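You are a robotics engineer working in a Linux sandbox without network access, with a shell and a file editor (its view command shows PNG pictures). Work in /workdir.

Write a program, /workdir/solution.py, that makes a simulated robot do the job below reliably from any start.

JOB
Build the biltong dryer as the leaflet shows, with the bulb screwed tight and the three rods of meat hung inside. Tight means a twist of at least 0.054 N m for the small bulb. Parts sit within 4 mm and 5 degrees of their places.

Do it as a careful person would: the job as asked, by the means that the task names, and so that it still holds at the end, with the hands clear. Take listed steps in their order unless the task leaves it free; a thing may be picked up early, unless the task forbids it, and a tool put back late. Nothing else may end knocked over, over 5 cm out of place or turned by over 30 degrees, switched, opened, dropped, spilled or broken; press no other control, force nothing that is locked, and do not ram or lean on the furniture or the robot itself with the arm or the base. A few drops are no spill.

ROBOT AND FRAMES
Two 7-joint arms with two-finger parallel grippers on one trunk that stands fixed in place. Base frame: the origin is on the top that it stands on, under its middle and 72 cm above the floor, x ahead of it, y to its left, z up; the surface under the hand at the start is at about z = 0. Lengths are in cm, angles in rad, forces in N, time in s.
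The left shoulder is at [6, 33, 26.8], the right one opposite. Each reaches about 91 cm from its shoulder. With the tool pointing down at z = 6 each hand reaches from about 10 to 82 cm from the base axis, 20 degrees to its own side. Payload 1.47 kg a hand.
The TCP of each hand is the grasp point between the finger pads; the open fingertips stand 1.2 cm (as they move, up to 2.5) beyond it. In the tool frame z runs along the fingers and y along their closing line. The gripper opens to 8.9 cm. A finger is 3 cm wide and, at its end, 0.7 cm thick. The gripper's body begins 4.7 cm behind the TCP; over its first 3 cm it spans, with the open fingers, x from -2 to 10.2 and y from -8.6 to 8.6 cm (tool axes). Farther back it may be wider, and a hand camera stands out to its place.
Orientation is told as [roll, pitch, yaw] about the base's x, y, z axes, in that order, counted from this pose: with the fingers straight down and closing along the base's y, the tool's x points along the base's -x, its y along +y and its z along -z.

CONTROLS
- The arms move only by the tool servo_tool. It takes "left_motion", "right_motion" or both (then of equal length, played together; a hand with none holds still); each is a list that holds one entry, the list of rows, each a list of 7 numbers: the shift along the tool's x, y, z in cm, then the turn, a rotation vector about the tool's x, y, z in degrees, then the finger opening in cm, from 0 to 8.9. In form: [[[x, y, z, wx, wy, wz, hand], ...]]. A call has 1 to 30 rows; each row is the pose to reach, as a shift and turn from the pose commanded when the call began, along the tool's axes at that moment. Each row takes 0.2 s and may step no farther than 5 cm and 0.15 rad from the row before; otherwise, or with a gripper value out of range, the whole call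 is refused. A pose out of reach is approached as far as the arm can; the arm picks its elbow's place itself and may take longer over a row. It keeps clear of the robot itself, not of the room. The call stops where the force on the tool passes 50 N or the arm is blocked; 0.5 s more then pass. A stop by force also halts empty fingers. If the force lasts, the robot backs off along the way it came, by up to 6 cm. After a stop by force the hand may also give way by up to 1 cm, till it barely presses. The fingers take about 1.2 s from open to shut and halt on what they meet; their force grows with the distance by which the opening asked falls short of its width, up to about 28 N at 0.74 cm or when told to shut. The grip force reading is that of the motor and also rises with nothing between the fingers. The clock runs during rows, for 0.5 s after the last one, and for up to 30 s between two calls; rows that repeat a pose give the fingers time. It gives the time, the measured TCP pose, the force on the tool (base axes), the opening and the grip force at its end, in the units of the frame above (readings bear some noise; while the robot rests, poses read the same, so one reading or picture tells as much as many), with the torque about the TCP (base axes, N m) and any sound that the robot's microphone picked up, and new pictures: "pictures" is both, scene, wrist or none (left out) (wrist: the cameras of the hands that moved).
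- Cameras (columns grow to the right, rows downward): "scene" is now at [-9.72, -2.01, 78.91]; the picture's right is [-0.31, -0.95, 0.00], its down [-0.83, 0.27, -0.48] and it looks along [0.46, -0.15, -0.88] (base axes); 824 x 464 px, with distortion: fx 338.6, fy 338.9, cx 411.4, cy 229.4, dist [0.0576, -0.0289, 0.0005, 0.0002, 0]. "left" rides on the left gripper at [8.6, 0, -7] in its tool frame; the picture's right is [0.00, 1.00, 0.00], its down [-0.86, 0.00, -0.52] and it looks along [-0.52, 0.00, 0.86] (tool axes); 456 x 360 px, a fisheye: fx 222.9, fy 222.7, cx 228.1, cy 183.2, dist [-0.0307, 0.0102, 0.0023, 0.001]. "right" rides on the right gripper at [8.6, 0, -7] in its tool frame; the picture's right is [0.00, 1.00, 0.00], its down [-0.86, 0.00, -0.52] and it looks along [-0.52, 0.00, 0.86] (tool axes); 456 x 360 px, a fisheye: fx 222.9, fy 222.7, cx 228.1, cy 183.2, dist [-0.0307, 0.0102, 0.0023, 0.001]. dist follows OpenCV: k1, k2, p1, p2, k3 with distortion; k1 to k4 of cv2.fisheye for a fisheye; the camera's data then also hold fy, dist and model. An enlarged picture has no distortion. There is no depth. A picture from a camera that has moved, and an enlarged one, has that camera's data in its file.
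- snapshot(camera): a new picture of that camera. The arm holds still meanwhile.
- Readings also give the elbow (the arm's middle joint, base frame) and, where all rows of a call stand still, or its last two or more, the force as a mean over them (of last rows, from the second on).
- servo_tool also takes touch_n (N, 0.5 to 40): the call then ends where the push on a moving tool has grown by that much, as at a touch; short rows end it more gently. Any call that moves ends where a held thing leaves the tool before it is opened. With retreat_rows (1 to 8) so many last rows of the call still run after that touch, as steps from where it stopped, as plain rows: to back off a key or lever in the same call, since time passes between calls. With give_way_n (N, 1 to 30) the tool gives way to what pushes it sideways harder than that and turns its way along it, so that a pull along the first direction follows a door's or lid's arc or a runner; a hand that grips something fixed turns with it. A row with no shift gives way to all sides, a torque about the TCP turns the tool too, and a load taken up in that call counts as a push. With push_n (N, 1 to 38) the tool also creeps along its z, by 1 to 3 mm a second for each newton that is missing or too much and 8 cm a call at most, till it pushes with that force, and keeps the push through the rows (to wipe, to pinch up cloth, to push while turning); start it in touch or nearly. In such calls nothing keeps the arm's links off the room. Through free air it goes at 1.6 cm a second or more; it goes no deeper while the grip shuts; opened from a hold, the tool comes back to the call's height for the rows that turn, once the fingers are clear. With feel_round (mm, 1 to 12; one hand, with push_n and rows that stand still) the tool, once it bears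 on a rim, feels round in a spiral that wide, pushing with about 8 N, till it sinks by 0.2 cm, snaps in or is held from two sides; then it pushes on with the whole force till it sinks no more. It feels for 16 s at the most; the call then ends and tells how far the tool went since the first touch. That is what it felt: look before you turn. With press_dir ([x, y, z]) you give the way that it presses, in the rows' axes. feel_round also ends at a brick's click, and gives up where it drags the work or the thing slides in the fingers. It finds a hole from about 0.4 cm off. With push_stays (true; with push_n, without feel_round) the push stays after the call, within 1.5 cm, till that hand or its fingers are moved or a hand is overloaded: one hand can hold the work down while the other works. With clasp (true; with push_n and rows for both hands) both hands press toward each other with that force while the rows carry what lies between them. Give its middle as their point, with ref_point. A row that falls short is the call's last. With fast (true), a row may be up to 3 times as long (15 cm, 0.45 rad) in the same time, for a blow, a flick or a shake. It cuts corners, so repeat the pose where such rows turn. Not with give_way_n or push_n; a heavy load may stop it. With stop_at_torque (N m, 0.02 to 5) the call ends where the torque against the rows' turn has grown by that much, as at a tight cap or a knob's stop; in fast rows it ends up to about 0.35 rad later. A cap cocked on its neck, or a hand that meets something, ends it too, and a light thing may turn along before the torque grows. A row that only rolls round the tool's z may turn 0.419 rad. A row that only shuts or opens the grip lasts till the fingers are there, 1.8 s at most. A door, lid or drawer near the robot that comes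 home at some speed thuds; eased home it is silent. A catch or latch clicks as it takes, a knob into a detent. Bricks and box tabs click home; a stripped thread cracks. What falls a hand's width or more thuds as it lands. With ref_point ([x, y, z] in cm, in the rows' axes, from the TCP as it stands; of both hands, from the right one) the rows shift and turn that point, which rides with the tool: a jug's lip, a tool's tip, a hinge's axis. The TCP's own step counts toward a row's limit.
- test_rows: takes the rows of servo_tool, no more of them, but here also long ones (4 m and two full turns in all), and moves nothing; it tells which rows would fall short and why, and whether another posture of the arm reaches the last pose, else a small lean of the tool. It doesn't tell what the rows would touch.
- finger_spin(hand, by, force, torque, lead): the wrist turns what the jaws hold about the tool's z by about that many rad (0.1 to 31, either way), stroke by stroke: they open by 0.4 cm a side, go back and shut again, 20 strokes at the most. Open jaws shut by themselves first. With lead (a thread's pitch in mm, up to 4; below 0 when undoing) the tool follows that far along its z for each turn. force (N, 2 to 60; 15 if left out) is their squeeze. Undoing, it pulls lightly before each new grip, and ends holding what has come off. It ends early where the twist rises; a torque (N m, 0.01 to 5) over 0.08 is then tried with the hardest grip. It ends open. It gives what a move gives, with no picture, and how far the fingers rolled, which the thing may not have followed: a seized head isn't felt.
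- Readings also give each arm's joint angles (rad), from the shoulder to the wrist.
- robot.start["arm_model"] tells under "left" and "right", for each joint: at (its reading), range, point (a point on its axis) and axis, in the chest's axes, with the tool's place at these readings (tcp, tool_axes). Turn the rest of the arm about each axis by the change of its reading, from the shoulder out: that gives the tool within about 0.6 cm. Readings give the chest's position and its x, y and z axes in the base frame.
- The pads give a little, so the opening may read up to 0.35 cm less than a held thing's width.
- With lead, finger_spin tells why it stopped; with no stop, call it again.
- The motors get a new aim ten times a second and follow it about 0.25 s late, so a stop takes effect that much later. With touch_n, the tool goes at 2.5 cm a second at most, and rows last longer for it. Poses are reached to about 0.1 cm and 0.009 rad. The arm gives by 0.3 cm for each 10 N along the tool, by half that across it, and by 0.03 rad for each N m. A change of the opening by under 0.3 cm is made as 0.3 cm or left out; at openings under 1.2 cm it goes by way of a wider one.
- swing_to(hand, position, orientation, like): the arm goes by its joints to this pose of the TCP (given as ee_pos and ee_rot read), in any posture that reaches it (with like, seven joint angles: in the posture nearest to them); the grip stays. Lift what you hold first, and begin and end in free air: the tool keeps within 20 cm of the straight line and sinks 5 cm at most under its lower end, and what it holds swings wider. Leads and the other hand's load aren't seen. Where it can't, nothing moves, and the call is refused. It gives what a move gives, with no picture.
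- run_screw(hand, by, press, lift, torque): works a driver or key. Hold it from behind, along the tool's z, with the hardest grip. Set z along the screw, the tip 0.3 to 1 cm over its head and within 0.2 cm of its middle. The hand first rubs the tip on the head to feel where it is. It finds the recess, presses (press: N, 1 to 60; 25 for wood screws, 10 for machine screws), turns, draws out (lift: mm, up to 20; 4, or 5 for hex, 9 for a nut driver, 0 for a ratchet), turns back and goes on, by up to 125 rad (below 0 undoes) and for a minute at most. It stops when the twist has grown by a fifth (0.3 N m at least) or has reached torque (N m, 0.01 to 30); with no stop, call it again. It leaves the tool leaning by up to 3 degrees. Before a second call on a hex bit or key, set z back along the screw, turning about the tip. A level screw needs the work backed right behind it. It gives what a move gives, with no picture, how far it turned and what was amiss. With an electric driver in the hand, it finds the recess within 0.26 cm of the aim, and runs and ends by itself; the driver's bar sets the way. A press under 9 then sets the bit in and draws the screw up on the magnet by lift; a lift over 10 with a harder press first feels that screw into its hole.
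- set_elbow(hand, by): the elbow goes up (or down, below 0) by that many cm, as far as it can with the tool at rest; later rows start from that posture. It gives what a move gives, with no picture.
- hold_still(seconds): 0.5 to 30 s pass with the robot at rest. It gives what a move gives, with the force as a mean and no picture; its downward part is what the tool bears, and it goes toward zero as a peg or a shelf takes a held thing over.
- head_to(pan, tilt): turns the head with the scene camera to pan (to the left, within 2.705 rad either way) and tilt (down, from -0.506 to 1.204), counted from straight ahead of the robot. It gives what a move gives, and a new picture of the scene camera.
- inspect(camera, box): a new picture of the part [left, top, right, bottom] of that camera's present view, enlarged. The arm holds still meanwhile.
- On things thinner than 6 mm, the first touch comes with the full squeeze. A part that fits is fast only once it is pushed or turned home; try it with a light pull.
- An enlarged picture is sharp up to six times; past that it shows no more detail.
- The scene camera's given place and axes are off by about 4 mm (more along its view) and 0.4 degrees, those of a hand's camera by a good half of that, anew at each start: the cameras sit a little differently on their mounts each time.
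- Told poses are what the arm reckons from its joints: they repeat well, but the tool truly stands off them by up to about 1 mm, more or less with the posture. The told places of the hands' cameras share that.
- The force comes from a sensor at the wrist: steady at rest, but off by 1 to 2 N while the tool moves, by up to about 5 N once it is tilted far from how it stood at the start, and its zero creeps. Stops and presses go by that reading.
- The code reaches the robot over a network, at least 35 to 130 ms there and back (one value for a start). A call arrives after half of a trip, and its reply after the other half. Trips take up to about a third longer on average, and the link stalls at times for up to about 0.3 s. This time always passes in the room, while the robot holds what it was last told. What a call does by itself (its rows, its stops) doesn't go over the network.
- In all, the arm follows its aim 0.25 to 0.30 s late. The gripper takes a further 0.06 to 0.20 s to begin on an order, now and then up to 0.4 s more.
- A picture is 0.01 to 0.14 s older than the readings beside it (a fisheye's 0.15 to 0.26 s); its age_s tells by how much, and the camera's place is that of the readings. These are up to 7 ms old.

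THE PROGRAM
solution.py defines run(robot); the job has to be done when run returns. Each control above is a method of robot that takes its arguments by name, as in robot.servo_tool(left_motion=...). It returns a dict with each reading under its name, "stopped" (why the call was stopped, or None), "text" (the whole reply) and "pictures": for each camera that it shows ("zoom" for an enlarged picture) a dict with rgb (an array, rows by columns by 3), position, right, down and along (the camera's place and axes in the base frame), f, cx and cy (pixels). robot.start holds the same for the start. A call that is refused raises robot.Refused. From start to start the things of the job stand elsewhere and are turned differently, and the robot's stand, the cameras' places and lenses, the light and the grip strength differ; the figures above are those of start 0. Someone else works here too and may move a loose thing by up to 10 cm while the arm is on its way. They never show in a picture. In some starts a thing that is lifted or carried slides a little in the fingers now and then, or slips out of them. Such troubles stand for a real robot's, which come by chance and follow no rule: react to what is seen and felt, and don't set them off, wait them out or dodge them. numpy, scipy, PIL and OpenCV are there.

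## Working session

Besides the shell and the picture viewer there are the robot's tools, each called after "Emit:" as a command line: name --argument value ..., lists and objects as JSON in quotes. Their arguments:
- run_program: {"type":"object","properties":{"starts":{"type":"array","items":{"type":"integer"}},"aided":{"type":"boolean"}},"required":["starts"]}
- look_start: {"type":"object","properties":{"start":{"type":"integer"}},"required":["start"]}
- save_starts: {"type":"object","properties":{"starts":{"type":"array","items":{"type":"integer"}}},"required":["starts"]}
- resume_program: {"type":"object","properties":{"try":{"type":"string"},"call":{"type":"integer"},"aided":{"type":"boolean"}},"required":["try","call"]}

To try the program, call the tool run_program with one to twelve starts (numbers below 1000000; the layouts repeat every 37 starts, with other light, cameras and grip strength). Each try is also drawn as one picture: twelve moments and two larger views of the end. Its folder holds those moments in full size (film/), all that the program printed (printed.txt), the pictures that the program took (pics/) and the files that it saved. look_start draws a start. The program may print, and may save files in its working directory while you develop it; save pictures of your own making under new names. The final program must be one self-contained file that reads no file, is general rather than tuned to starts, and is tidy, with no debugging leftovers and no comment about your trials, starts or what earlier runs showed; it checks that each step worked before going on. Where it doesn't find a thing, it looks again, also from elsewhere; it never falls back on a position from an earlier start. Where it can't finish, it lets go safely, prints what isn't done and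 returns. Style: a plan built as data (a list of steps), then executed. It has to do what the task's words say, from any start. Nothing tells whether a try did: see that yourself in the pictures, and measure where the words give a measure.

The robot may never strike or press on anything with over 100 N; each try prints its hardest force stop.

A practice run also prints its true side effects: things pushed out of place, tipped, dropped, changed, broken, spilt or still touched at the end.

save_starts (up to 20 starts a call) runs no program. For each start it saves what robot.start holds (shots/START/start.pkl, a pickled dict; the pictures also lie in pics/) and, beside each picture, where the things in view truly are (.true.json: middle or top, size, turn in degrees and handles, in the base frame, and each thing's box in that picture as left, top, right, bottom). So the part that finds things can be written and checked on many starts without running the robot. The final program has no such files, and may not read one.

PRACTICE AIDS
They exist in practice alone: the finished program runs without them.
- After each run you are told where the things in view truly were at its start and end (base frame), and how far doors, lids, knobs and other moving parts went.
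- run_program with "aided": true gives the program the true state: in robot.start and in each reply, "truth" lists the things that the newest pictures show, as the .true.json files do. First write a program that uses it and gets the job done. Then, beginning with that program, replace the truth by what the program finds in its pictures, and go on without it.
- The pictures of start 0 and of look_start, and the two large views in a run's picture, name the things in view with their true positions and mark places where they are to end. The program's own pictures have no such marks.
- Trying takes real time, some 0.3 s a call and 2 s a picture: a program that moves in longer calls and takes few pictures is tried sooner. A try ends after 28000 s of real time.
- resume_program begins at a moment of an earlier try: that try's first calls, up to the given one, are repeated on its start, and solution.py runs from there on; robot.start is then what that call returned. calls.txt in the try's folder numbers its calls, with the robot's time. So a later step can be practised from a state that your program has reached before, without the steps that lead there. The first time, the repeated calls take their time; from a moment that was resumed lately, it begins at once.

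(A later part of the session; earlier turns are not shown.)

```bash
cd /workdir; cat src/30_seeing.py src/45_kinds.py
```

```text
# ---------------------------------------------------------------- fitting shapes to pictures

NEAR = (0.12, 0.08, 0.05, 0.03, 0.0, 0.0)
WIDE = (0.6, 0.45, 0.3, 0.2) + NEAR
FIXED = (0,) * 6
HOP = (0.3, 0.3, 0.4, 0.08, 0.08, 0.04)
PERFECT = 0.85


class Estimate:
    """A pose that a fit may adjust. Spread is its doubt along and about its own axes; 0 holds an axis fixed."""

    def __init__(self, pose, spread=FIXED):
        self.pose = pose
        self.doubt(spread)

    def doubt(self, spread):
        self.prior, self.spread = self.pose, np.array(spread, float)


class Body(Estimate):
    def __init__(self, shape, pose, spread=FIXED):
        super().__init__(pose, spread)
        self.shape = shape

    def placed(self):
        return [(self.pose, solid) for solid in self.shape.solids]


class Picture:
    """The camera's true pose is the told one, corrected by its mount and by the slack of this one standpoint."""

    def __init__(self, data, mount, slack=None, screens=()):
        self.data, self.mount, self.screens = data, mount, list(screens)
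        self.slack = slack or Estimate(np.eye(4))
        axes = Rotation.from_matrix(np.array([data['right'], data['down'], data['along']]).T).as_matrix()
        self.told = make_pose(data['position'], axes)
        self.rgb = np.asarray(data['rgb'], np.float32)
        self.smoothed = {}

    @property
    def pose(self):
        return self.told @ self.mount.pose @ self.slack.pose

    def pixels(self, local):
        """Pixels of points in the camera's axes."""
        data, depth = self.data, np.maximum(local[..., 2], 1e-3)
        x, y = local[..., 0] / depth, local[..., 1] / depth
        if data.get('model') == 'fisheye':
            radius = np.maximum(np.hypot(x, y), 1e-9)
            angle = np.arctan(radius)
            scale = angle * np.polyval(np.r_[data['dist'][::-1], 1], angle ** 2) / radius
            x, y = x * scale, y * scale
        elif data.get('model') == 'radial':
            k1, k2, p1, p2, k3 = data['dist']
            square = np.minimum(x * x + y * y, 2.5)
            scale = np.polyval([k3, k2, k1, 1], square)
            x, y = (x * scale + 2 * p1 * x * y + p2 * (square + 2 * x * x),
                    y * scale + 2 * p2 * x * y + p1 * (square + 2 * y * y))
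        columns, rows = data['f'] * x + data['cx'], data.get('fy', data['f']) * y + data['cy']
        return np.stack([columns, rows], axis=-1) - PIXEL_ORIGIN

    def project(self, points):
        return self.pixels(apply(inverse(self.pose), points))

    def within(self, pixels, margin=3):
        rows, columns = self.rgb.shape[:2]
        inside = ((pixels > margin) & (pixels < (columns - margin, rows - margin))).all(axis=-1)
        if self.data.get('model') == 'fisheye':
            inside &= np.linalg.norm(pixels - (self.data['cx'], self.data['cy']), axis=-1) < 0.49 * columns
        return inside

    def shows(self, points, solids=()):
        eye = self.pose[:3, 3]
        seen, rays = self.within(self.project(points)), unit(points - eye)
        for pose, solid in itertools.chain(self.screens, solids):
            middle = apply(pose, solid.middle) - eye
            near = np.flatnonzero(seen & ((rays @ middle) ** 2 > middle @ middle - solid.radius ** 2))
            if len(near) and not solid.glass:
                back = inverse(pose)
                seen[near] = ~solid.hides(apply(back, points[near]), apply(back, eye))
        return seen

    def sample(self, pixels, blur=0.6):
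        blur = round(blur * 2) / 2
        if blur not in self.smoothed:
            self.smoothed[blur] = cv2.GaussianBlur(self.rgb, (0, 0), blur)
        grid = pixels.reshape(len(pixels), -1, 2).astype(np.float32)
        values = cv2.remap(self.smoothed[blur], grid, None, cv2.INTER_LINEAR, borderMode=cv2.BORDER_REPLICATE)
        return values.reshape(*pixels.shape[:-1], 3)


class Trace:
    """The edge pieces of one body in one picture, and how they move across themselves with the poses."""

    def __init__(self, body, picture, solids):
        self.body, self.picture = body, picture
        to_camera = inverse(picture.pose) @ body.pose
        middles, halves = body.shape.edges(inverse(to_camera)[:3, 3])
        span = picture.project(apply(body.pose, middles + halves)) - picture.project(apply(body.pose, middles - halves))
        keep = picture.shows(apply(body.pose, middles), solids) & (np.linalg.norm(span, axis=1) > 1.2)
        self.points, self.span = middles[keep], span[keep]
        local = apply(to_camera, self.points)
        self.pixels = picture.pixels(local)
        self.normal = unit(self.span[:, ::-1] * (1, -1))
        slope = np.stack([((picture.pixels(local + step) - self.pixels) * self.normal).sum(axis=1)
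                          for step in np.eye(3) * 1e-3], axis=1) / 1e-3
        own = slope @ to_camera[:3, :3]
        self.by_body = np.hstack([own, np.cross(self.points, own)])
        self.by_camera = -np.hstack([slope, np.cross(local, slope)])
        self.scale = np.linalg.norm(slope, axis=1)
        self.noise = np.hypot(0.35, 0.025 * self.scale)

    def profiles(self, reach, step):
        """Offsets across the pieces (px) and the picture's edge strength there, from 0 to 1."""
        count = math.ceil(reach / step) + 2
        offsets = np.arange(-count, count + 1) * step
        along = np.linspace(-0.4, 0.4, 7)[None, None, :, None] * self.span[:, None, None, :]
        across = offsets[None, :, None, None] * self.normal[:, None, None, :]
        colour = self.picture.sample(self.pixels[:, None, None, :] + across + along, max(0.6, 0.7 * step)).mean(axis=2)
        change = np.linalg.norm(colour[:, 2:] - colour[:, :-2], axis=2) / (2 * step) * max(1.0, step)
        change *= 160 / (colour[:, 1:-1].mean(axis=2) + 60)
        return offsets[1:-1], change ** 2 / (change ** 2 + FAINT_EDGE ** 2) * (0.75 + 0.25 * change / (change + 25))

    def match(self, reach):
        """For each piece the offset (px) of the likeliest edge within about reach cm, and its strength."""
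        width = np.maximum(reach * self.scale, 2 * self.noise)
        step = max(0.5, float(np.median(width)) / 8)
        offsets, strength = self.profiles(2 * float(np.percentile(width, 80)), step)
        before, at, after = strength[:, :-2], strength[:, 1:-1], strength[:, 2:]
        peak = (at >= before) & (at > after)
        place = offsets[1:-1] + step * 0.5 * (before - after) / np.minimum(before - 2 * at + after, -1e-9)
        best = np.argmax(peak * at * np.exp(-0.5 * (np.where(peak, place, 0) / width[:, None]) ** 2), axis=1)
        rows = np.arange(len(best))
        return np.where(peak, place, 0)[rows, best], (peak * at)[rows, best], width


def traces(bodies, pictures, scenery=()):
    solids = [entry for body in (*bodies, *scenery) for entry in body.placed()]
    found = [Trace(body, picture, solids) for body in bodies for picture in pictures]
    return [trace for trace in found if len(trace.points)]


def adjust(bodies, pictures, scenery=(), reaches=NEAR):
    """Moves every free estimate so that the bodies' edges lie on the pictures' edges."""
    free = {id(e): e for e in (*bodies, *(p.mount for p in pictures), *(p.slack for p in pictures)) if e.spread.any()}
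    column = {key: 6 * k for k, key in enumerate(free)}
    if not free:
        return
    stiffness = np.concatenate([1 / np.maximum(e.spread, 1e-6) ** 2 for e in free.values()])
    for reach in reaches:
        equations = []
        for trace in traces(bodies, pictures, scenery):
            slope = np.zeros((len(trace.points), len(stiffness)))
            for estimate, part in ((trace.body, trace.by_body), (trace.picture.mount, trace.by_camera),
                                   (trace.picture.slack, trace.by_camera)):
                if id(estimate) in column:
                    slope[:, column[id(estimate)]:column[id(estimate)] + 6] = part
            equations.append((slope, *trace.match(reach), trace.noise))
        if not equations:
            return
        slope, offset, strength, width, noise = map(np.concatenate, zip(*equations))
        pull = np.concatenate([difference(e.pose, e.prior) for e in free.values()])
        change = np.zeros(len(stiffness))
        for tight in (1.0, 0.7, 0.5, 0.5):
            miss = (offset - slope @ change) / np.maximum(width * tight, noise)
            weight = strength / (1 + miss ** 2 / 2) ** 2 / (2 * noise) ** 2
            change = np.linalg.solve(slope.T @ (slope * weight[:, None]) + np.diag(stiffness),
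                                     slope.T @ (weight * offset) + stiffness * pull)
        for key, estimate in free.items():
            estimate.pose = nudged(estimate.pose, change[column[key]:column[key] + 6])


def support(body, pictures, scenery=()):
    """The share of the body's edge pieces in view that lie on an edge, and their number."""
    hits = []
    for trace in traces([body], pictures, scenery):
        offset, strength, _ = trace.match(0.0)
        hits += list((np.abs(offset) < 1.6 * trace.noise) & (strength > 0.35))
    return (float(np.mean(hits)) if hits else 0.0), len(hits)


def likely_changes(found, spans, count):
    """The changes within the spans that put most pieces on edges, best first."""
    steps = 11 if np.count_nonzero(spans) > 2 else 16
    axes = [np.linspace(-span, span, 2 * steps + 1) if span else [0.0] for span in spans]
    grid = np.stack(np.meshgrid(*axes, indexing='ij'), axis=-1)
    score = np.zeros(grid.shape[:-1])
    for trace in found:
        slope = trace.by_body
        travel = np.abs(slope) @ spans
        step = max(0.7, float(np.median(travel)) / steps / 3)
        offsets, strength = trace.profiles(min(float(travel.max()), 60 * step), step)
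        strength = ndimage.uniform_filter1d(ndimage.maximum_filter1d(strength, 3, axis=1), 3, axis=1)
        moved = grid.astype(np.float32) @ slope.T.astype(np.float32)
        index = np.clip(np.rint((moved - offsets[0]) / step), 0, len(offsets) - 1)
        score += strength[np.arange(len(slope)), index.astype(int)].sum(axis=-1)
    peaks = np.flatnonzero(score == ndimage.maximum_filter(score, 3))
    return grid.reshape(-1, 6)[peaks[np.argsort(-score.ravel()[peaks])[:count]]]


def locate(body, pictures, spans, scenery=(), tries=3, hops=16):
    """Searches round the body's pose, up to the spans along its own axes, and fits it. From the best fit it hops
    about at random, so as not to stay on the wrong one of two edges that run close together. Returns the support."""
    spans, start, dice = np.array(spans, float), body.pose, np.random.default_rng(0)

    def fit(pose, reaches):
        body.pose = pose
        adjust([body], pictures, scenery, reaches)
        share, pieces = support(body, pictures, scenery)
        share *= pieces / (pieces + 12)
        moved = np.abs(difference(start, body.pose))[spans > 0] / spans[spans > 0]
        return share - 0.04 * min(1.0, np.linalg.norm(moved)), share, body.pose

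    found = traces([body], pictures, scenery)
    changes = likely_changes(found, spans, tries) if found else []
    best = max((fit(nudged(start, change), NEAR) for change in (np.zeros(6), *changes)), key=lambda result: result[0])
    for _ in range(hops):
        if best[1] < PERFECT:
            result = fit(nudged(best[2], dice.normal(size=6) * np.minimum(body.spread, HOP)), WIDE[2:])
            best = result if result[0] > best[0] + 0.015 else best
    _, share, body.pose = best
    return share


class TopView:
    """The pictures laid on the level z: their colours, and their edges as strength and twice the direction."""

    def __init__(self, pictures, solids, xs, ys, z):
        points = np.stack(np.broadcast_arrays(xs[:, None], ys[None, :], z), axis=-1)
        self.layers, self.views, edges = [], np.full(points.shape[:2], 0.5), 0j
        for picture in pictures:
            rays = picture.pose[:3, 3] - points
            seen = unit(rays)[..., 2] > 0.55
            seen[seen] = picture.shows(points[seen], solids)
            if seen.any():
                per_cell = picture.data['f'] * (xs[1] - xs[0]) / np.median(np.linalg.norm(rays[seen], axis=1))
                colour = picture.sample(picture.project(points), max(0.6, 0.4 * per_cell))
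                along_x, along_y = np.gradient(colour, axis=(0, 1))
                change = ((along_y - 1j * along_x) ** 2).sum(axis=2) * (160 / (colour.mean(axis=2) + 60)) ** 2
                edges = edges + seen * change / (np.abs(change) + CLEAR_EDGE ** 2)
                self.layers.append((seen, (colour[..., 2] - colour[..., 0]) / (colour[..., 2] + colour[..., 0] + 10)))
                self.views += seen
        self.edges = (edges / self.views).astype(np.complex64)

    def tinted(self, tint):
        inside = sum(seen * np.clip(0.5 + np.minimum(cool - tint[0], tint[1] - cool) / 0.06, 0, 1)
                     for seen, cool in self.layers)
        return (inside / self.views).astype(np.float32)


def search(shape, pictures, scenery, area, floor, turns, attitudes=()):
    """Scores and poses at which the shape's upper side fits the pictures best, upright or in one of the attitudes.
    Upright, it repeats so often in a full turn."""
    radius = max(np.linalg.norm(apply(attitude, shape.corners)[:, :2], axis=1).max()
                 for attitude in (np.eye(4), *attitudes))
    cell = 0.3 if radius < 8 else 0.5
    rim = math.ceil(radius / cell) + 1
    xs, ys = (np.arange(low - rim * cell, high + rim * cell, cell) for low, high in area)
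    rows, columns = len(xs) - 2 * rim, len(ys) - 2 * rim
    solids = [entry for body in scenery for entry in body.placed()]
    view = functools.cache(lambda z: TopView(pictures, solids, xs, ys, floor + z))
    tinted = functools.cache(lambda z, tint: view(z).tinted(tint))

    def under(field, point, spin):
        place = complex(*point[:2]) * spin / cell
        return field[rim + round(place.real):, rim + round(place.imag):][:rows, :columns]

    def spots(attitude, repeats, count):
        middles, halves = shape.edges(apply(inverse(attitude), (0, 0, 1e4)))
        middles, halves = apply(attitude, middles), unit(halves @ attitude[:3, :3].T)
        level = np.abs(halves[:, 2]) < 0.8
        pieces = list(zip(middles[level], unit(halves[level, :2]) @ (1, 1j)))
        patches = [(tint, apply(attitude, point)) for tint, point in shape.patches]
        best, best_yaw = np.zeros((rows, columns)), np.zeros((rows, columns))
        for yaw in np.arange(0, 2 * PI / repeats, 1.5 * cell / radius) if repeats else [0.0]:
            spin = np.exp(1j * yaw)
            edges = sum(under(view(round(2 * point[2]) / 2).edges, point, spin)
                        * complex(direction * spin).conjugate() ** 2 for point, direction in pieces).real / len(pieces)
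            colours = sum(under(tinted(round(point[2]), tint), point, spin) for tint, point in patches) / len(patches)
            best_yaw[edges * colours > best] = yaw
            best = np.maximum(best, edges * colours)
        peaks = np.argwhere((best == ndimage.maximum_filter(best, 7)) & (best > 0))
        return [(best[i, j], shift(xs[rim + i], ys[rim + j], floor) @ turn(z=best_yaw[i, j]) @ attitude)
                for i, j in sorted(peaks, key=lambda peak: -best[tuple(peak)])[:count]]

    return spots(np.eye(4), turns, 10) + [spot for attitude in attitudes for spot in spots(attitude, 1, 2)]


# ---------------------------------------------------------------- kinds of things

FLAT = (1, 1, 0.05, 0.002, 0.002, 0.05)
LOOSE = (1, 1, 0.4, 0.12, 0.12, 0.1)
SEATED = (0.4, 0.4, 0.15, 0.02, 0.02, 0.02)
TIPPING_STEP = 0.15


@dataclass(eq=False)
class Kind:
    """turns is how often the shape repeats in a full turn (0: round); a holder has contents, with their poses in it;
    match is the least rating at which such a thing counts as found; tipping is how far it may be tipped about its
    x and y and still be taken; the two faces of a two-faced one look alike from afar."""
    name: str
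    shape: Shape
    turns: int
    doubt: tuple
    floor: float = 0.0
    contents: tuple = ()
    match: float = 0.085
    tipping: tuple = (0.0, 0.0)
    two_faced: bool = False

    @property
    def top(self):
        return shift(z=self.shape.corners[:, 2].max())

    @property
    def flip(self):
        """The change that stands such a thing on its head, or back on its feet."""
        return self.top @ turn(y=PI)

    def likenesses(self, from_afar=False):
        """The turns that leave such a thing looking the same."""
        count = 2 if from_afar and self.two_faced else self.turns or 24
        return [turn(z=2 * PI * k / count) for k in range(count)]

    def attitudes(self):
        """How such a thing may lie tipped after a fall."""
        about_x, about_y = (round(most / TIPPING_STEP) for most in self.tipping)
        poses = []
        for i, j in itertools.product(range(-about_x, about_x + 1), range(-about_y * (self.turns == 1), about_y + 1)):
            if 0 < math.hypot(i, j) < max(about_x, about_y) + 0.5:
                lean = turn(i * TIPPING_STEP, j * TIPPING_STEP)
                corners = apply(lean, self.shape.corners)
                poses.append(shift(*-corners[:, :2].mean(axis=0), -corners[:, 2].min()) @ lean)
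        return poses


BASE = Kind('base', base_shape(), 2, FLAT)
BULB = Kind('bulb', bulb_shape(), 0, SEATED)
GUARD = Kind('guard', guard_shape(), 0, LOOSE, MAT / 2, tipping=(0, PI))
DISH = Kind('dish', dish_shape(), 2, LOOSE, MAT / 2, tipping=(1.65, 1.2))
BOARD = Kind('end board', board_shape(), 1, SEATED, tipping=(0.3, 1.65), two_faced=True)
PANE = Kind('pane', pane_shape(), 2, SEATED, tipping=(0.3, 1.65))
ROD = Kind('rod', rod_shape(), 2, (0.4, 0.4, 0.15, 0.02, 0, 0.02))
LID = Kind('lid', lid_shape(), 2, (1, 1, 0.4, 0.04, 0.04, 0.1), MAT, tipping=(0.9, 0.9))
FAN = Kind('fan', fan_shape(), 0, LOOSE, MAT / 2, tipping=(0, PI))
LEAFLET = Kind('leaflet', leaflet_shape(), 1, FLAT)
RACK = Kind('rack', rack_shape(), 1, FLAT, match=0.07, contents=(
    (BULB, shift(-4.4, -4.0, 0.8)), (PANE, shift(1.0, 0, MAT)), (PANE, shift(5.2, 0, MAT)),
    (BOARD, shift(9.6, 0, MAT)), (BOARD, shift(14.2, 0, MAT))))
STAND = Kind('rod stand', stand_shape(), 1, FLAT, match=0.07, contents=tuple(
    (ROD, shift(x, 0, 3.6)) for x in (5.0, 9.2, 13.4)))


class Thing(Body):
    """Its riders stand in or on it and go where it goes. Its guesses are where searches for it have ended so far;
    its home is where it was first picked up."""

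    def __init__(self, kind, pose=np.eye(4), holder=None):
        super().__init__(kind.shape, pose)
        self.kind, self.holder, self.home, self.tried_grips, self.guesses = kind, holder, None, [], []
        self.built = self.lost = self.handled = False
        self.riders = [Thing(member, pose @ seat, self) for member, seat in kind.contents]

    def doubt(self, spread):
        super().doubt(spread)
        if spread is not FIXED and not self.kind.turns:
            self.spread[5] = 0

    @property
    def corners(self):
        return apply(self.pose, self.shape.corners)

    @property
    def group(self):
        return [self] + self.riders

    def whole(self):
        """A stand-in that has the shape of this thing with its riders."""
        stand_in = copy.copy(self)
        stand_in.shape = Shape()
        for member in self.group:
            stand_in.shape.include(member.shape, inverse(self.pose) @ member.pose)
        stand_in.doubt(self.kind.doubt)
        return stand_in

    def suppose(self, pose):
        """Puts a stand-in at the pose, to be fitted from there."""
        self.pose = pose
        self.doubt(LOOSE if tipped(pose) else self.kind.doubt)

    def odds(self, pose):
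        """How likely it is there: less so tipped, far from where it fell, or where it has been sought in vain."""
        letdowns = sum(distance(pose, guess) < 2.5 and alignment(pose, guess) > 0.85 for guess in self.guesses)
        rolled = level_distance(pose, self.pose) if self.handled and not self.guesses else 0.0
        return 0.5 ** (tipped(pose) + letdowns) / (1 + (rolled / 20) ** 2)

    def move_to(self, pose):
        motion = pose @ inverse(self.pose)
        for member in self.group:
            member.pose = motion @ member.pose

    def ride(self, holder):
        if self.holder:
            self.holder.riders.remove(self)
        if holder:
            holder.riders.append(self)
        self.holder = holder
```

```bash
cd /workdir; cat src/40_hand.py src/50_bench.py
```

```text
# ---------------------------------------------------------------- cameras and arms

INNERMOST, INNERMOST_VIEW = 22.0, 26.0
LOWEST_WRIST = 16.0
WOUND = 1.0
ELBOW_ROOM, ELBOW_DRIFT = 14.0, 0.7


class Camera:
    def __init__(self, robot, name, doubt):
        self.robot, self.name = robot, name
        self.mount = Estimate(np.eye(4), doubt)
        self.lens = Picture(robot.start['pictures'][name], self.mount)
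        self.told = self.lens.told

    def box_round(self, points):
        """The box of the present view that holds the points."""
        rows, columns = self.lens.rgb.shape[:2]
        size = np.array([columns, rows])
        pixels = np.clip(self.lens.pixels(apply(inverse(self.told @ self.mount.pose), points)), 0, size)
        half = np.maximum(np.ptp(pixels, axis=0) / 2, size / 12)
        middle = np.clip((pixels.min(axis=0) + pixels.max(axis=0)) / 2, half, size - half)
        return [int(value) for value in (*(middle - half), *(middle + half))]

    def point(self, pan, tilt_down):
        """Turns the head that carries this camera."""
        self.told = Picture(self.robot.head_to(pan=pan, tilt=tilt_down)['pictures'][self.name], self.mount).told

    def take(self, points=None, screens=()):
        """A picture of the whole view, or one enlarged round the points."""
        if points is None:
            data = self.robot.snapshot(camera=self.name)['pictures'][self.name]
        else:
            data = self.robot.inspect(camera=self.name, box=self.box_round(points))['pictures']['zoom']
        return Picture(data, self.mount, None, screens)


class Hand:
    """One arm with its gripper. Its aim is the pose last commanded, its pose the one measured."""

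    def __init__(self, robot, side):
        self.robot, self.side = robot, side
        self.outward = 1 if side == 'left' else -1
        self.shoulder = np.array([6.0, 33.0 * self.outward])
        self.camera = Camera(robot, side, (0.25, 0.25, 0.5, 0.005, 0.005, 0.005))
        self.camera_place = inverse(self.told_pose(robot.start)) @ self.camera.told
        self.opening = OPEN
        self.read(robot.start)
        self.aim = self.pose

    def told_pose(self, reply):
        rotation = Rotation.from_euler('xyz', reply[self.side + '_ee_rot']).as_matrix()
        return make_pose(reply[self.side + '_ee_pos'], rotation) @ DOWN

    def read(self, reply):
        self.reply = reply
        self.pose = self.told_pose(reply)
        self.camera.told = self.pose @ self.camera_place
        self.width = reply[self.side + '_grip_width']
        self.joints = reply[self.side + '_joint angles']
        self.elbow = np.array(reply[self.side + '_elbow'])
        self.fell_short = any('out of reach' in key for key in reply)
        self.blocked = 'blocked' in (reply.get('stopped') or '')
        if any('leant' in key for key in reply): print('LEANT', [key for key in reply if 'leant' in key], self.elbow, self.joints)  #DBG

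    def placed(self):
        return [(self.pose, solid) for solid in gripper_solids(round(float(np.clip(self.width, 0, OPEN)), 1))]

    def arm(self):
        """The hand, the forearm and the upper arm as solids."""
        ball = np.array(circle(6, 0, 8) + circle(4, 4.5, 8) + circle(4, -4.5, 8))
        ends = (apply(self.pose, (0, 0, -28)), (*self.shoulder, 27))
        links = [Solid(np.vstack([ball + self.elbow, ball + end])) for end in ends]
        return self.placed() + [(np.eye(4), link) for link in links]

    def motion(self, poses):
        rows, last = [], np.zeros(3)
        for pose in poses:
            change = difference(self.aim, pose)
            either_way = (change[3:], change[3:] - 2 * PI * unit(change[3:]))
            last = min(either_way, key=lambda vector: np.linalg.norm(vector - last))
            rows.append([*map(float, change[:3]), *map(float, np.degrees(last)), float(self.opening)])
        return {self.side + '_motion': [rows]}

    def follow(self, poses, **options):
        """Moves through the poses; returns whether nothing stopped the hand."""
        poses = [row for start, end in zip([self.aim, *poses], poses) for row in straight(start, end, 4.8)]
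        for first in range(0, len(poses), 30):
            batch = poses[first:first + 30]
            self.read(self.robot.servo_tool(**self.motion(batch), **options))
            error = difference(batch[-1], self.pose)
            stopped = self.reply['stopped'] or self.fell_short
            strayed = np.linalg.norm(error[:3]) > 0.15 or np.linalg.norm(error[3:]) > 0.01
            self.aim = self.pose if stopped or strayed else nudged(batch[-1], 0.3 * error)
            if stopped:
                return False
        return True

    def retrace(self, poses):
        """Goes back to the first of the poses from wherever among them the hand is."""
        nearest = np.argmin([separation(self.aim, pose, 10) for pose in poses])
        return self.line(poses[max(nearest - 1, 0)]) and self.follow(poses[:nearest][::-1])

    def line(self, goal, step=3.0, **options):
        return self.follow(straight(self.aim, goal, step), **options)

    def grip(self, opening):
        self.opening = opening
        self.follow([self.aim])

    @property
    def wound(self):
        """Whether the upper arm has turned so far about itself that the shoulder may come to its end."""
        return abs(self.joints[2]) > WOUND

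    def raise_elbow(self, allowed=0.4):
        """Keeps the arm from winding up, as long as that can be done with the tool at rest."""
        if allowed < abs(self.joints[2]) < PI / 2:
            self.read(self.robot.set_elbow(hand=self.side, by=30))
            print('   elbow', self.side, self.elbow, self.joints[2], self.reply['stopped'])  #DBG

    def cruise(self, poses, wall):
        """Follows poses through free air. The elbow drifts sideways as the wrist rolls, so near the wall, which lies
        at that y, it is raised again every few rows."""
        while poses:
            count = int(np.clip((self.elbow[1] - wall - 4) / ELBOW_DRIFT, 5, 30))
            if not self.follow(poses[:count]):
                return False
            poses = poses[count:]
            if self.elbow[1] - wall < ELBOW_ROOM: print('   near wall %.1f' % (self.elbow[1] - wall), self.joints[2], count)  #DBG
            if self.elbow[1] - wall < ELBOW_ROOM:
                self.raise_elbow(0.1)
        self.raise_elbow()
        return True

    def swing(self, goal):
        """Goes by the joints into the arm's plain posture at the goal, straying on the way. Returns whether it went."""
        bearing, _, _, roll, _, _ = self.polar(goal)
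        plain = [-self.outward * bearing, -0.6, 0.0, 2.2, 0.0, 1.5, self.outward * (roll - PI)]
        angles = Rotation.from_matrix((goal @ inverse(DOWN))[:3, :3]).as_euler('xyz')
        print('   swing', self.side, self.joints)  #DBG
        try:
            self.read(self.robot.swing_to(hand=self.side, position=goal[:3, 3].tolist(), orientation=angles.tolist(),
                                          like=list(map(float, plain))))
        except self.robot.Refused:
            print('   swung not')  #DBG
            return False
        self.aim = self.pose
        print('   swung', self.joints, self.reply['stopped'])  #DBG
        return not self.reply['stopped']

    def polar(self, pose):
        """Bearing and radius from the shoulder, height, the wrist's roll and the two leans."""
        x, y = pose[:2, 3] - self.shoulder
        bearing, yaw = math.atan2(y, x), heading(pose @ inverse(DOWN))
        leans = rotvec(pose @ inverse(DOWN) @ turn(z=-yaw))[:2]
        return np.array([bearing, math.hypot(x, y), pose[2, 3], (yaw - bearing) % (2 * PI), *leans])

    def strain(self, pose):
        """How awkward a pose is for the wrist and the shoulder; infinite where it is hopeless."""
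        roll, wrist = self.polar(pose)[3], apply(pose, (0, 0, -25))
        radius = np.linalg.norm(wrist[:2] - self.shoulder)
        if min(roll, 2 * PI - roll) < 0.3 or not 19 < radius < 76 or wrist[2] < LOWEST_WRIST:
            return math.inf
        return 1.5 * max(0.0, abs(roll - PI) - 2.1) + 0.15 * max(0.0, 26 - radius, radius - 68)

    def viewpoint(self, target, bearing, elevation, reach):
        """The pose that puts the camera on that bearing and elevation from the target, clear of the fingers, but so far
        from the shoulder that the elbow does not stick out behind."""
        eye = np.add(target, reach * np.array([math.cos(bearing) * math.cos(elevation),
                                               math.sin(bearing) * math.cos(elevation), math.sin(elevation)]))
        pose = shift(*eye) @ tool_pose((0, 0, 0), bearing + PI, elevation - 1.25) @ shift(-8.6, 0, 7)
        outwards = pose[:2, 3] - self.shoulder
        return shift(*unit(outwards) * max(0.0, INNERMOST_VIEW - np.linalg.norm(outwards))) @ pose

    def sweep(self, start, goal, bulge=0.0):
        """Poses round the shoulder from start to goal, bulging outwards by so much, that never roll the wrist
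        through its stop."""
        first, last = self.polar(start), self.polar(goal)
        close_by = level_distance(start, self.aim) < 12
        if close_by and np.allclose(start[:3, :3], self.aim[:3, :3], atol=0.05):
            roll = PI + self.outward * self.joints[6]
            first[3] = roll + wrap(first[3] - roll)
        span = last - first
        length = math.hypot(span[0] * (max(first[1], last[1]) + max(bulge, 0)), abs(span[1]) + PI * abs(bulge), span[2])
        count = max(1, math.ceil(max(length / 4.0, math.hypot(span[0] + span[3], span[4], span[5]) / 0.13)))
        poses = []
        for share in np.arange(1, count + 1) / count:
            bearing, radius, z, roll, lean_x, lean_y = first + share * span
            radius = max(radius + bulge * math.sin(PI * share), min(radius, INNERMOST))
            place = self.shoulder + radius * np.array([math.cos(bearing), math.sin(bearing)])
            poses.append(shift(*place, z) @ turn(lean_x, lean_y) @ turn(z=bearing + roll) @ DOWN)
        return poses

    def way(self, start, goal, height, lead, bulge):
        """Straight up to the height, lead cm towards the goal, on round the shoulder, and straight down."""
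        above_start, above_goal = (shift(z=max(0.0, height - pose[2, 3])) @ pose for pose in (start, goal))
        ahead = shift(*lead * unit(above_goal[:2, 3] - above_start[:2, 3])) @ above_start
        across = [above_start] + straight(above_start, ahead, 2.0) + self.sweep(ahead, above_goal, bulge)
        return straight(start, above_start, 4.0), across, [above_goal] + straight(above_goal, goal, 4.0)

    def reaches(self, poses):
        picks = np.unique(np.linspace(0, len(poses) - 1, 30).round().astype(int))
        reply = self.robot.test_rows(**self.motion([poses[k] for k in picks]))
        if 'every row is in reach' not in reply['text']: print('   no reach:', str([v for k, v in reply.items() if 'short' in k])[:150])  #DBG
        return 'every row is in reach' in reply['text']


# ---------------------------------------------------------------- the bench: what stands where

TABLE = ((-2, 72), (-78, 78))
TABLE_TOP, WALL = block(200, 200, -10, 0), block(200, 10, 0, 100, y=-10)
PARKED, OVER_ALL, OVER_PARTS = 36.0, 31.0, 22.0
WALL_BEHIND_STAND, WALL_BESIDE_BASE = 17.5, 53.0
# Ways round: how far to go straight at first, and how far to swing out.
DETOURS = ((0, 0), (0, -7), (0, -14), (10, 0), (0, 8))
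SLACK = (0.04, 0.04, 0.04, 0.001, 0.001, 0.001)
WANTED = (RACK, STAND, LEAFLET, LID, FAN, DISH, DISH, GUARD)
# Views for the left hand, mirrored for the right: offset from the base's middle, bearing, elevation, distance.
FIRST_VIEWS = (((0, 0, 2), -1.3, 1.1, 32), ((0, 27, 0), -PI / 2, 1.15, 41), ((20, 36, 0), 0, 1.2, 41),
               ((-2, 38, 0), PI / 2, 1.3, 41), ((0, 0, 2), 1.3, 1.0, 32))
MORE_VIEWS = (((-10, 25, 0), 0, 1.05, 43), ((30, 40, 0), -PI / 2, 1.3, 41), ((5, 55, 0), -0.8, 1.2, 41),
              ((-12, 55, 0), 0, 1.05, 43), ((10, 25, 0), 0.8, 1.3, 41))


class GiveUp(Exception):
    """The job cannot go on."""


class Mishap(Exception):
    """This attempt at a step has failed."""


def robot_mounts():
    shape = Shape()
    for y in (33, -33):
        shape.lathe((6.5, 0), (6.5, 1.2), frame=shift(6, y))
        shape.lathe((4.8, 1.2), (4.8, 32), frame=shift(6, y))
    shape.lathe((5.2, 0), (5.2, 4.6))
    shape.solids += [block(10, 3, 4.5, 9.2, x=-2.3), Solid(rectangle(2.2, 1.8, 9) + rectangle(2.2, 1.8, 72, x=-13))]
    return Body(shape, np.eye(4))


def as_told(picture):
    """The same picture, with nothing about its camera left to adjust."""
    return Picture(picture.data, Estimate(picture.mount.pose), None, picture.screens)


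class Bench:
    def __init__(self, robot):
        self.robot = robot
        self.hands = [Hand(robot, 'left'), Hand(robot, 'right')]
        self.scene = Camera(robot, 'scene', (0.5, 0.5, 1.0, 0.008, 0.008, 0.008))
        self.mounts = robot_mounts()
        self.wall = TABLE[1][0]
        self.base = Thing(BASE)
        self.things = []
        self.safe_height = OVER_ALL

    def all(self, kind):
        return [thing for thing in self.things if thing.kind is kind]

    def other(self, hand):
        return self.hands[1 - self.hands.index(hand)]

    def scenery(self, *without):
        return [self.mounts] + [thing for thing in self.things if thing not in without]

    def obstacles(self, hand, *without):
        placed = [entry for body in self.scenery(*without) for entry in body.placed()]
        return as_obstacles(placed + self.other(hand).arm() + [(np.eye(4), TABLE_TOP), (shift(y=self.wall), WALL)])

    def take(self, camera, points=None):
        return camera.take(points, [entry for hand in self.hands for entry in hand.arm()])

    def routes(self, hand, start, goal, points, obstacles):
        """Ways to the goal on which the points, riding with the tool, pass everything: low and roomy ones first."""
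        for margin in (1.5, 0.5):
            detours = list(DETOURS if distance(start, goal) > 15 else DETOURS[:1])
            for height in max(self.safe_height, min(start[2, 3], goal[2, 3])) + np.arange(0, 40, 2.0):
                for detour in list(detours):
                    rise, across, fall = hand.way(start, goal, height, *detour)
                    tested = [across[-1], *across[bool(detour[0]):]]
                    if clearance(points, tested, obstacles, margin + 0.1, margin) > margin:
                        detours.remove(detour)
                        yield [start] + rise + across + fall

    def ways(self, hand, goal, points, obstacles):
        """The routes from here that the arm can make."""
        return filter(hand.reaches, self.routes(hand, hand.aim, goal, points, obstacles))

    def travel(self, hand, goal, points, obstacles):
        """Follows the first way to the goal; where the arm gets stuck after all, goes back and follows the next."""
        for way in self.ways(hand, goal, points, obstacles):
            if hand.cruise(way, self.wall):
                return True
            say(hand, '   travel stop')  #DBG
            if not ((hand.fell_short or hand.blocked) and hand.retrace(way)):
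                break
        print('   travel not possible', hand.side, where(goal @ inverse(DOWN)))  #DBG
        return False

    def visit(self, hand, goal):
        """Takes the empty hand to a pose. Returns whether it got there."""
        return self.travel(hand, goal, gripper_skin(hand.opening), self.obstacles(hand))

    def view(self, hand, offset, bearing, elevation, reach):
        target = self.base.pose[:3, 3] + np.multiply(offset, (1, hand.outward, 1))
        return self.visit(hand, hand.viewpoint(target, bearing * hand.outward, elevation, reach))

    def park(self, hand):
        """Puts the hand aside, high up, where its camera sees the base between the fingers, and unwinds the arm."""
        x, y = self.base.pose[:2, 3] + (0, 35 * hand.outward)
        aheads = [hand.shoulder[0] + math.sqrt(max(radius ** 2 - (y - hand.shoulder[1]) ** 2, 18 ** 2))
                  for radius in (28, 32, 37)]
        goals = [tool_pose((ahead, y, PARKED), math.atan2(-35 * hand.outward, x - ahead), -0.35) for ahead in aheads]
        there = any(separation(hand.pose, goal, 15) < 3 for goal in goals)
        if not (there or any(self.visit(hand, goal) for goal in goals)):
            hand.line(shift(z=max(0.0, PARKED - hand.aim[2, 3])) @ hand.aim)
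            if hand.pose[2, 3] < OVER_ALL or not hand.swing(goals[0]):
                raise GiveUp(f'the {hand.side} hand cannot get out of the way')
        if hand.wound and hand.swing(hand.aim):
            hand.raise_elbow()
        if hand.opening != OPEN:
            hand.grip(OPEN)

    def seek(self, thing, pictures, area=TABLE, attitudes=()):
        """Puts the thing where it matches the pictures best, clear of all others, upright or in one of the attitudes.
        Returns whether it matches anywhere."""
        kind, stand_in, scenery = thing.kind, thing.whole(), self.scenery(*thing.group)
        others = as_obstacles([entry for body in scenery for entry in body.placed()])
        upper = kind.shape.skin[kind.shape.skin[:, 2] > 0.6 * kind.shape.skin[:, 2].max()]
        footprint = np.vstack([upper * (1, 1, share) + (0, 0, 0.8) for share in (0.4, 1.0)])
        spots = search(stand_in.shape, pictures, scenery, area, kind.floor, kind.turns, attitudes)
        spots.sort(key=lambda spot: -spot[0])
        twins = [other.pose @ kind.top for other in self.all(kind) if other is not thing]
        spots = [(score, pose) for score, pose in spots if all(distance(pose @ kind.top, twin) > 3 for twin in twins)]
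        matches, lengthwise = [], (0, 0.15 * kind.shape.corners[:, 1].max(), 0, 0, 0, 0)
        # A tipped thing leans on others, and is so easily imagined that it has to fit better.
        for is_tipped, count, overlap, least in ((False, 3, 0.05, 0.0), (True, 24, 1.0, 0.42)):
            possible = ((score, pose) for score, pose in spots if tipped(pose) == is_tipped and score > kind.match
                        and clearance(footprint, [pose], others, 0.0) > -overlap)
            for score, pose in itertools.islice(possible, count):
                stand_in.suppose(pose)
                adjust([stand_in], pictures, scenery, WIDE)
                share = locate(stand_in, pictures, lengthwise, scenery, 1, 0)
                print('   cand', kind.name, '%.2f %.2f' % (score, share), where(stand_in.pose))  #DBG
                buried = is_tipped and (stand_in.corners[:, 2].min() < -0.7
                                        or clearance(kind.top[None, :3, 3] / 2, [stand_in.pose], others) < 0)
                if score * share > kind.match and share > least and not buried:
                    matches.append((thing.odds(stand_in.pose) * score * share ** 2, stand_in.pose))
        if matches:
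            best = max(matches, key=lambda match: match[0])[1]
            thing.move_to(least_turned(best @ kind.likenesses(from_afar=True), thing.pose))
            self.things += [member for member in thing.group if member not in self.things]
        return bool(matches)

    def landings(self, thing):
        """How a thing may have come to rest after a fall: upright on something near, or tipped, on the table or on
        something low."""
        tops, grounds = {2}, {0}
        for pose, solid in (entry for other in self.things if other not in thing.group for entry in other.placed()):
            corners = apply(pose, solid.corners)
            (*low, _), (*high, top) = corners.min(axis=0), corners.max(axis=0)
            aside = np.abs(np.clip(thing.pose[:2, 3], low, high) - thing.pose[:2, 3]).max()
            if aside < 8 and 2 < top < OVER_PARTS:
                tops.add(round(top - thing.kind.floor))
            if aside < 1 and 2 < top < 4 and solid.radius > 8:
                grounds.add(round(top - thing.kind.floor))
        return ([shift(z=top) for top in sorted(tops)]
                + [shift(z=ground) @ attitude for ground in grounds for attitude in thing.kind.attitudes()])

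    def find_base(self):
        for pan, tilt_down in ((None, None), (0.0, 1.1), (-0.5, 1.0), (0.5, 1.0)):
            if pan is not None:
                self.scene.point(pan, tilt_down)
            if self.seek(self.base, [as_told(self.take(self.scene))], ((10, 60), (-45, 45))):
                return
        raise GiveUp('the base is nowhere to be seen')

    def calibrate(self, pictures):
        """Finds how the cameras sit on their mounts, from their views of the base."""
        base = self.base
        base.doubt(FLAT)
        for span in (2.4, 2.4, 0.8):
            for picture in pictures:
                seen, view = Body(base.shape, base.pose, (1, 1, 1, 0.008, 0.008, 0.02)), as_told(picture)
                locate(seen, [view], (span, span, span, 0, 0, 0), tries=4)
                picture.slack = Estimate(np.eye(4), SLACK)
                picture.slack.pose = inverse(view.pose) @ base.pose @ inverse(seen.pose) @ view.pose
            adjust([base], pictures)
            print('calib', where(base.pose), [('%.2f' % support(base, [p])[0], np.abs(difference(np.eye(4), p.slack.pose)[:3]).max().round(2).item()) for p in pictures])  #DBG
        for estimate in (base, self.scene.mount, *(hand.camera.mount for hand in self.hands)):
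            estimate.doubt(FIXED)

    def tour(self, views):
        """Lets each hand look round its side. Returns the close pictures of the base and the wide ones."""
        close, wide = [], []
        self.park(self.hands[1])
        for hand in self.hands:
            for offset, bearing, elevation, reach in views:
                if self.view(hand, offset, bearing, elevation, reach):
                    if reach < 35:
                        close.append(self.take(hand.camera, self.base.corners))
                    else:
                        wide.append(self.take(hand.camera))
            self.park(hand)
            close.append(self.take(hand.camera, self.base.corners))
        return close + [self.take(self.scene, self.base.corners)], wide + [self.take(self.scene)]

    def fence(self):
        """Allows for a wall on the right, just beyond the things that stand there."""
        stands = self.all(STAND)
        wall = stands[0].pose[1, 3] - WALL_BEHIND_STAND if stands else self.base.pose[1, 3] - WALL_BESIDE_BASE
        self.wall = min(wall, *(thing.corners[:, 1].min() - 0.3 for thing in self.things))

    def survey(self):
        self.find_base()
        self.fence()
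        close, wide = self.tour(FIRST_VIEWS)
        self.calibrate(close)
        missing = [thing for thing in map(Thing, WANTED) if not self.seek(thing, wide)]
        self.fence()
        if missing:
            wide += self.tour(MORE_VIEWS)[1]
            for thing in missing:
                self.seek(thing, wide)
            self.fence()
        self.safe_height = 0.0 if all(map(self.all, (RACK, STAND, LEAFLET))) else OVER_ALL
```

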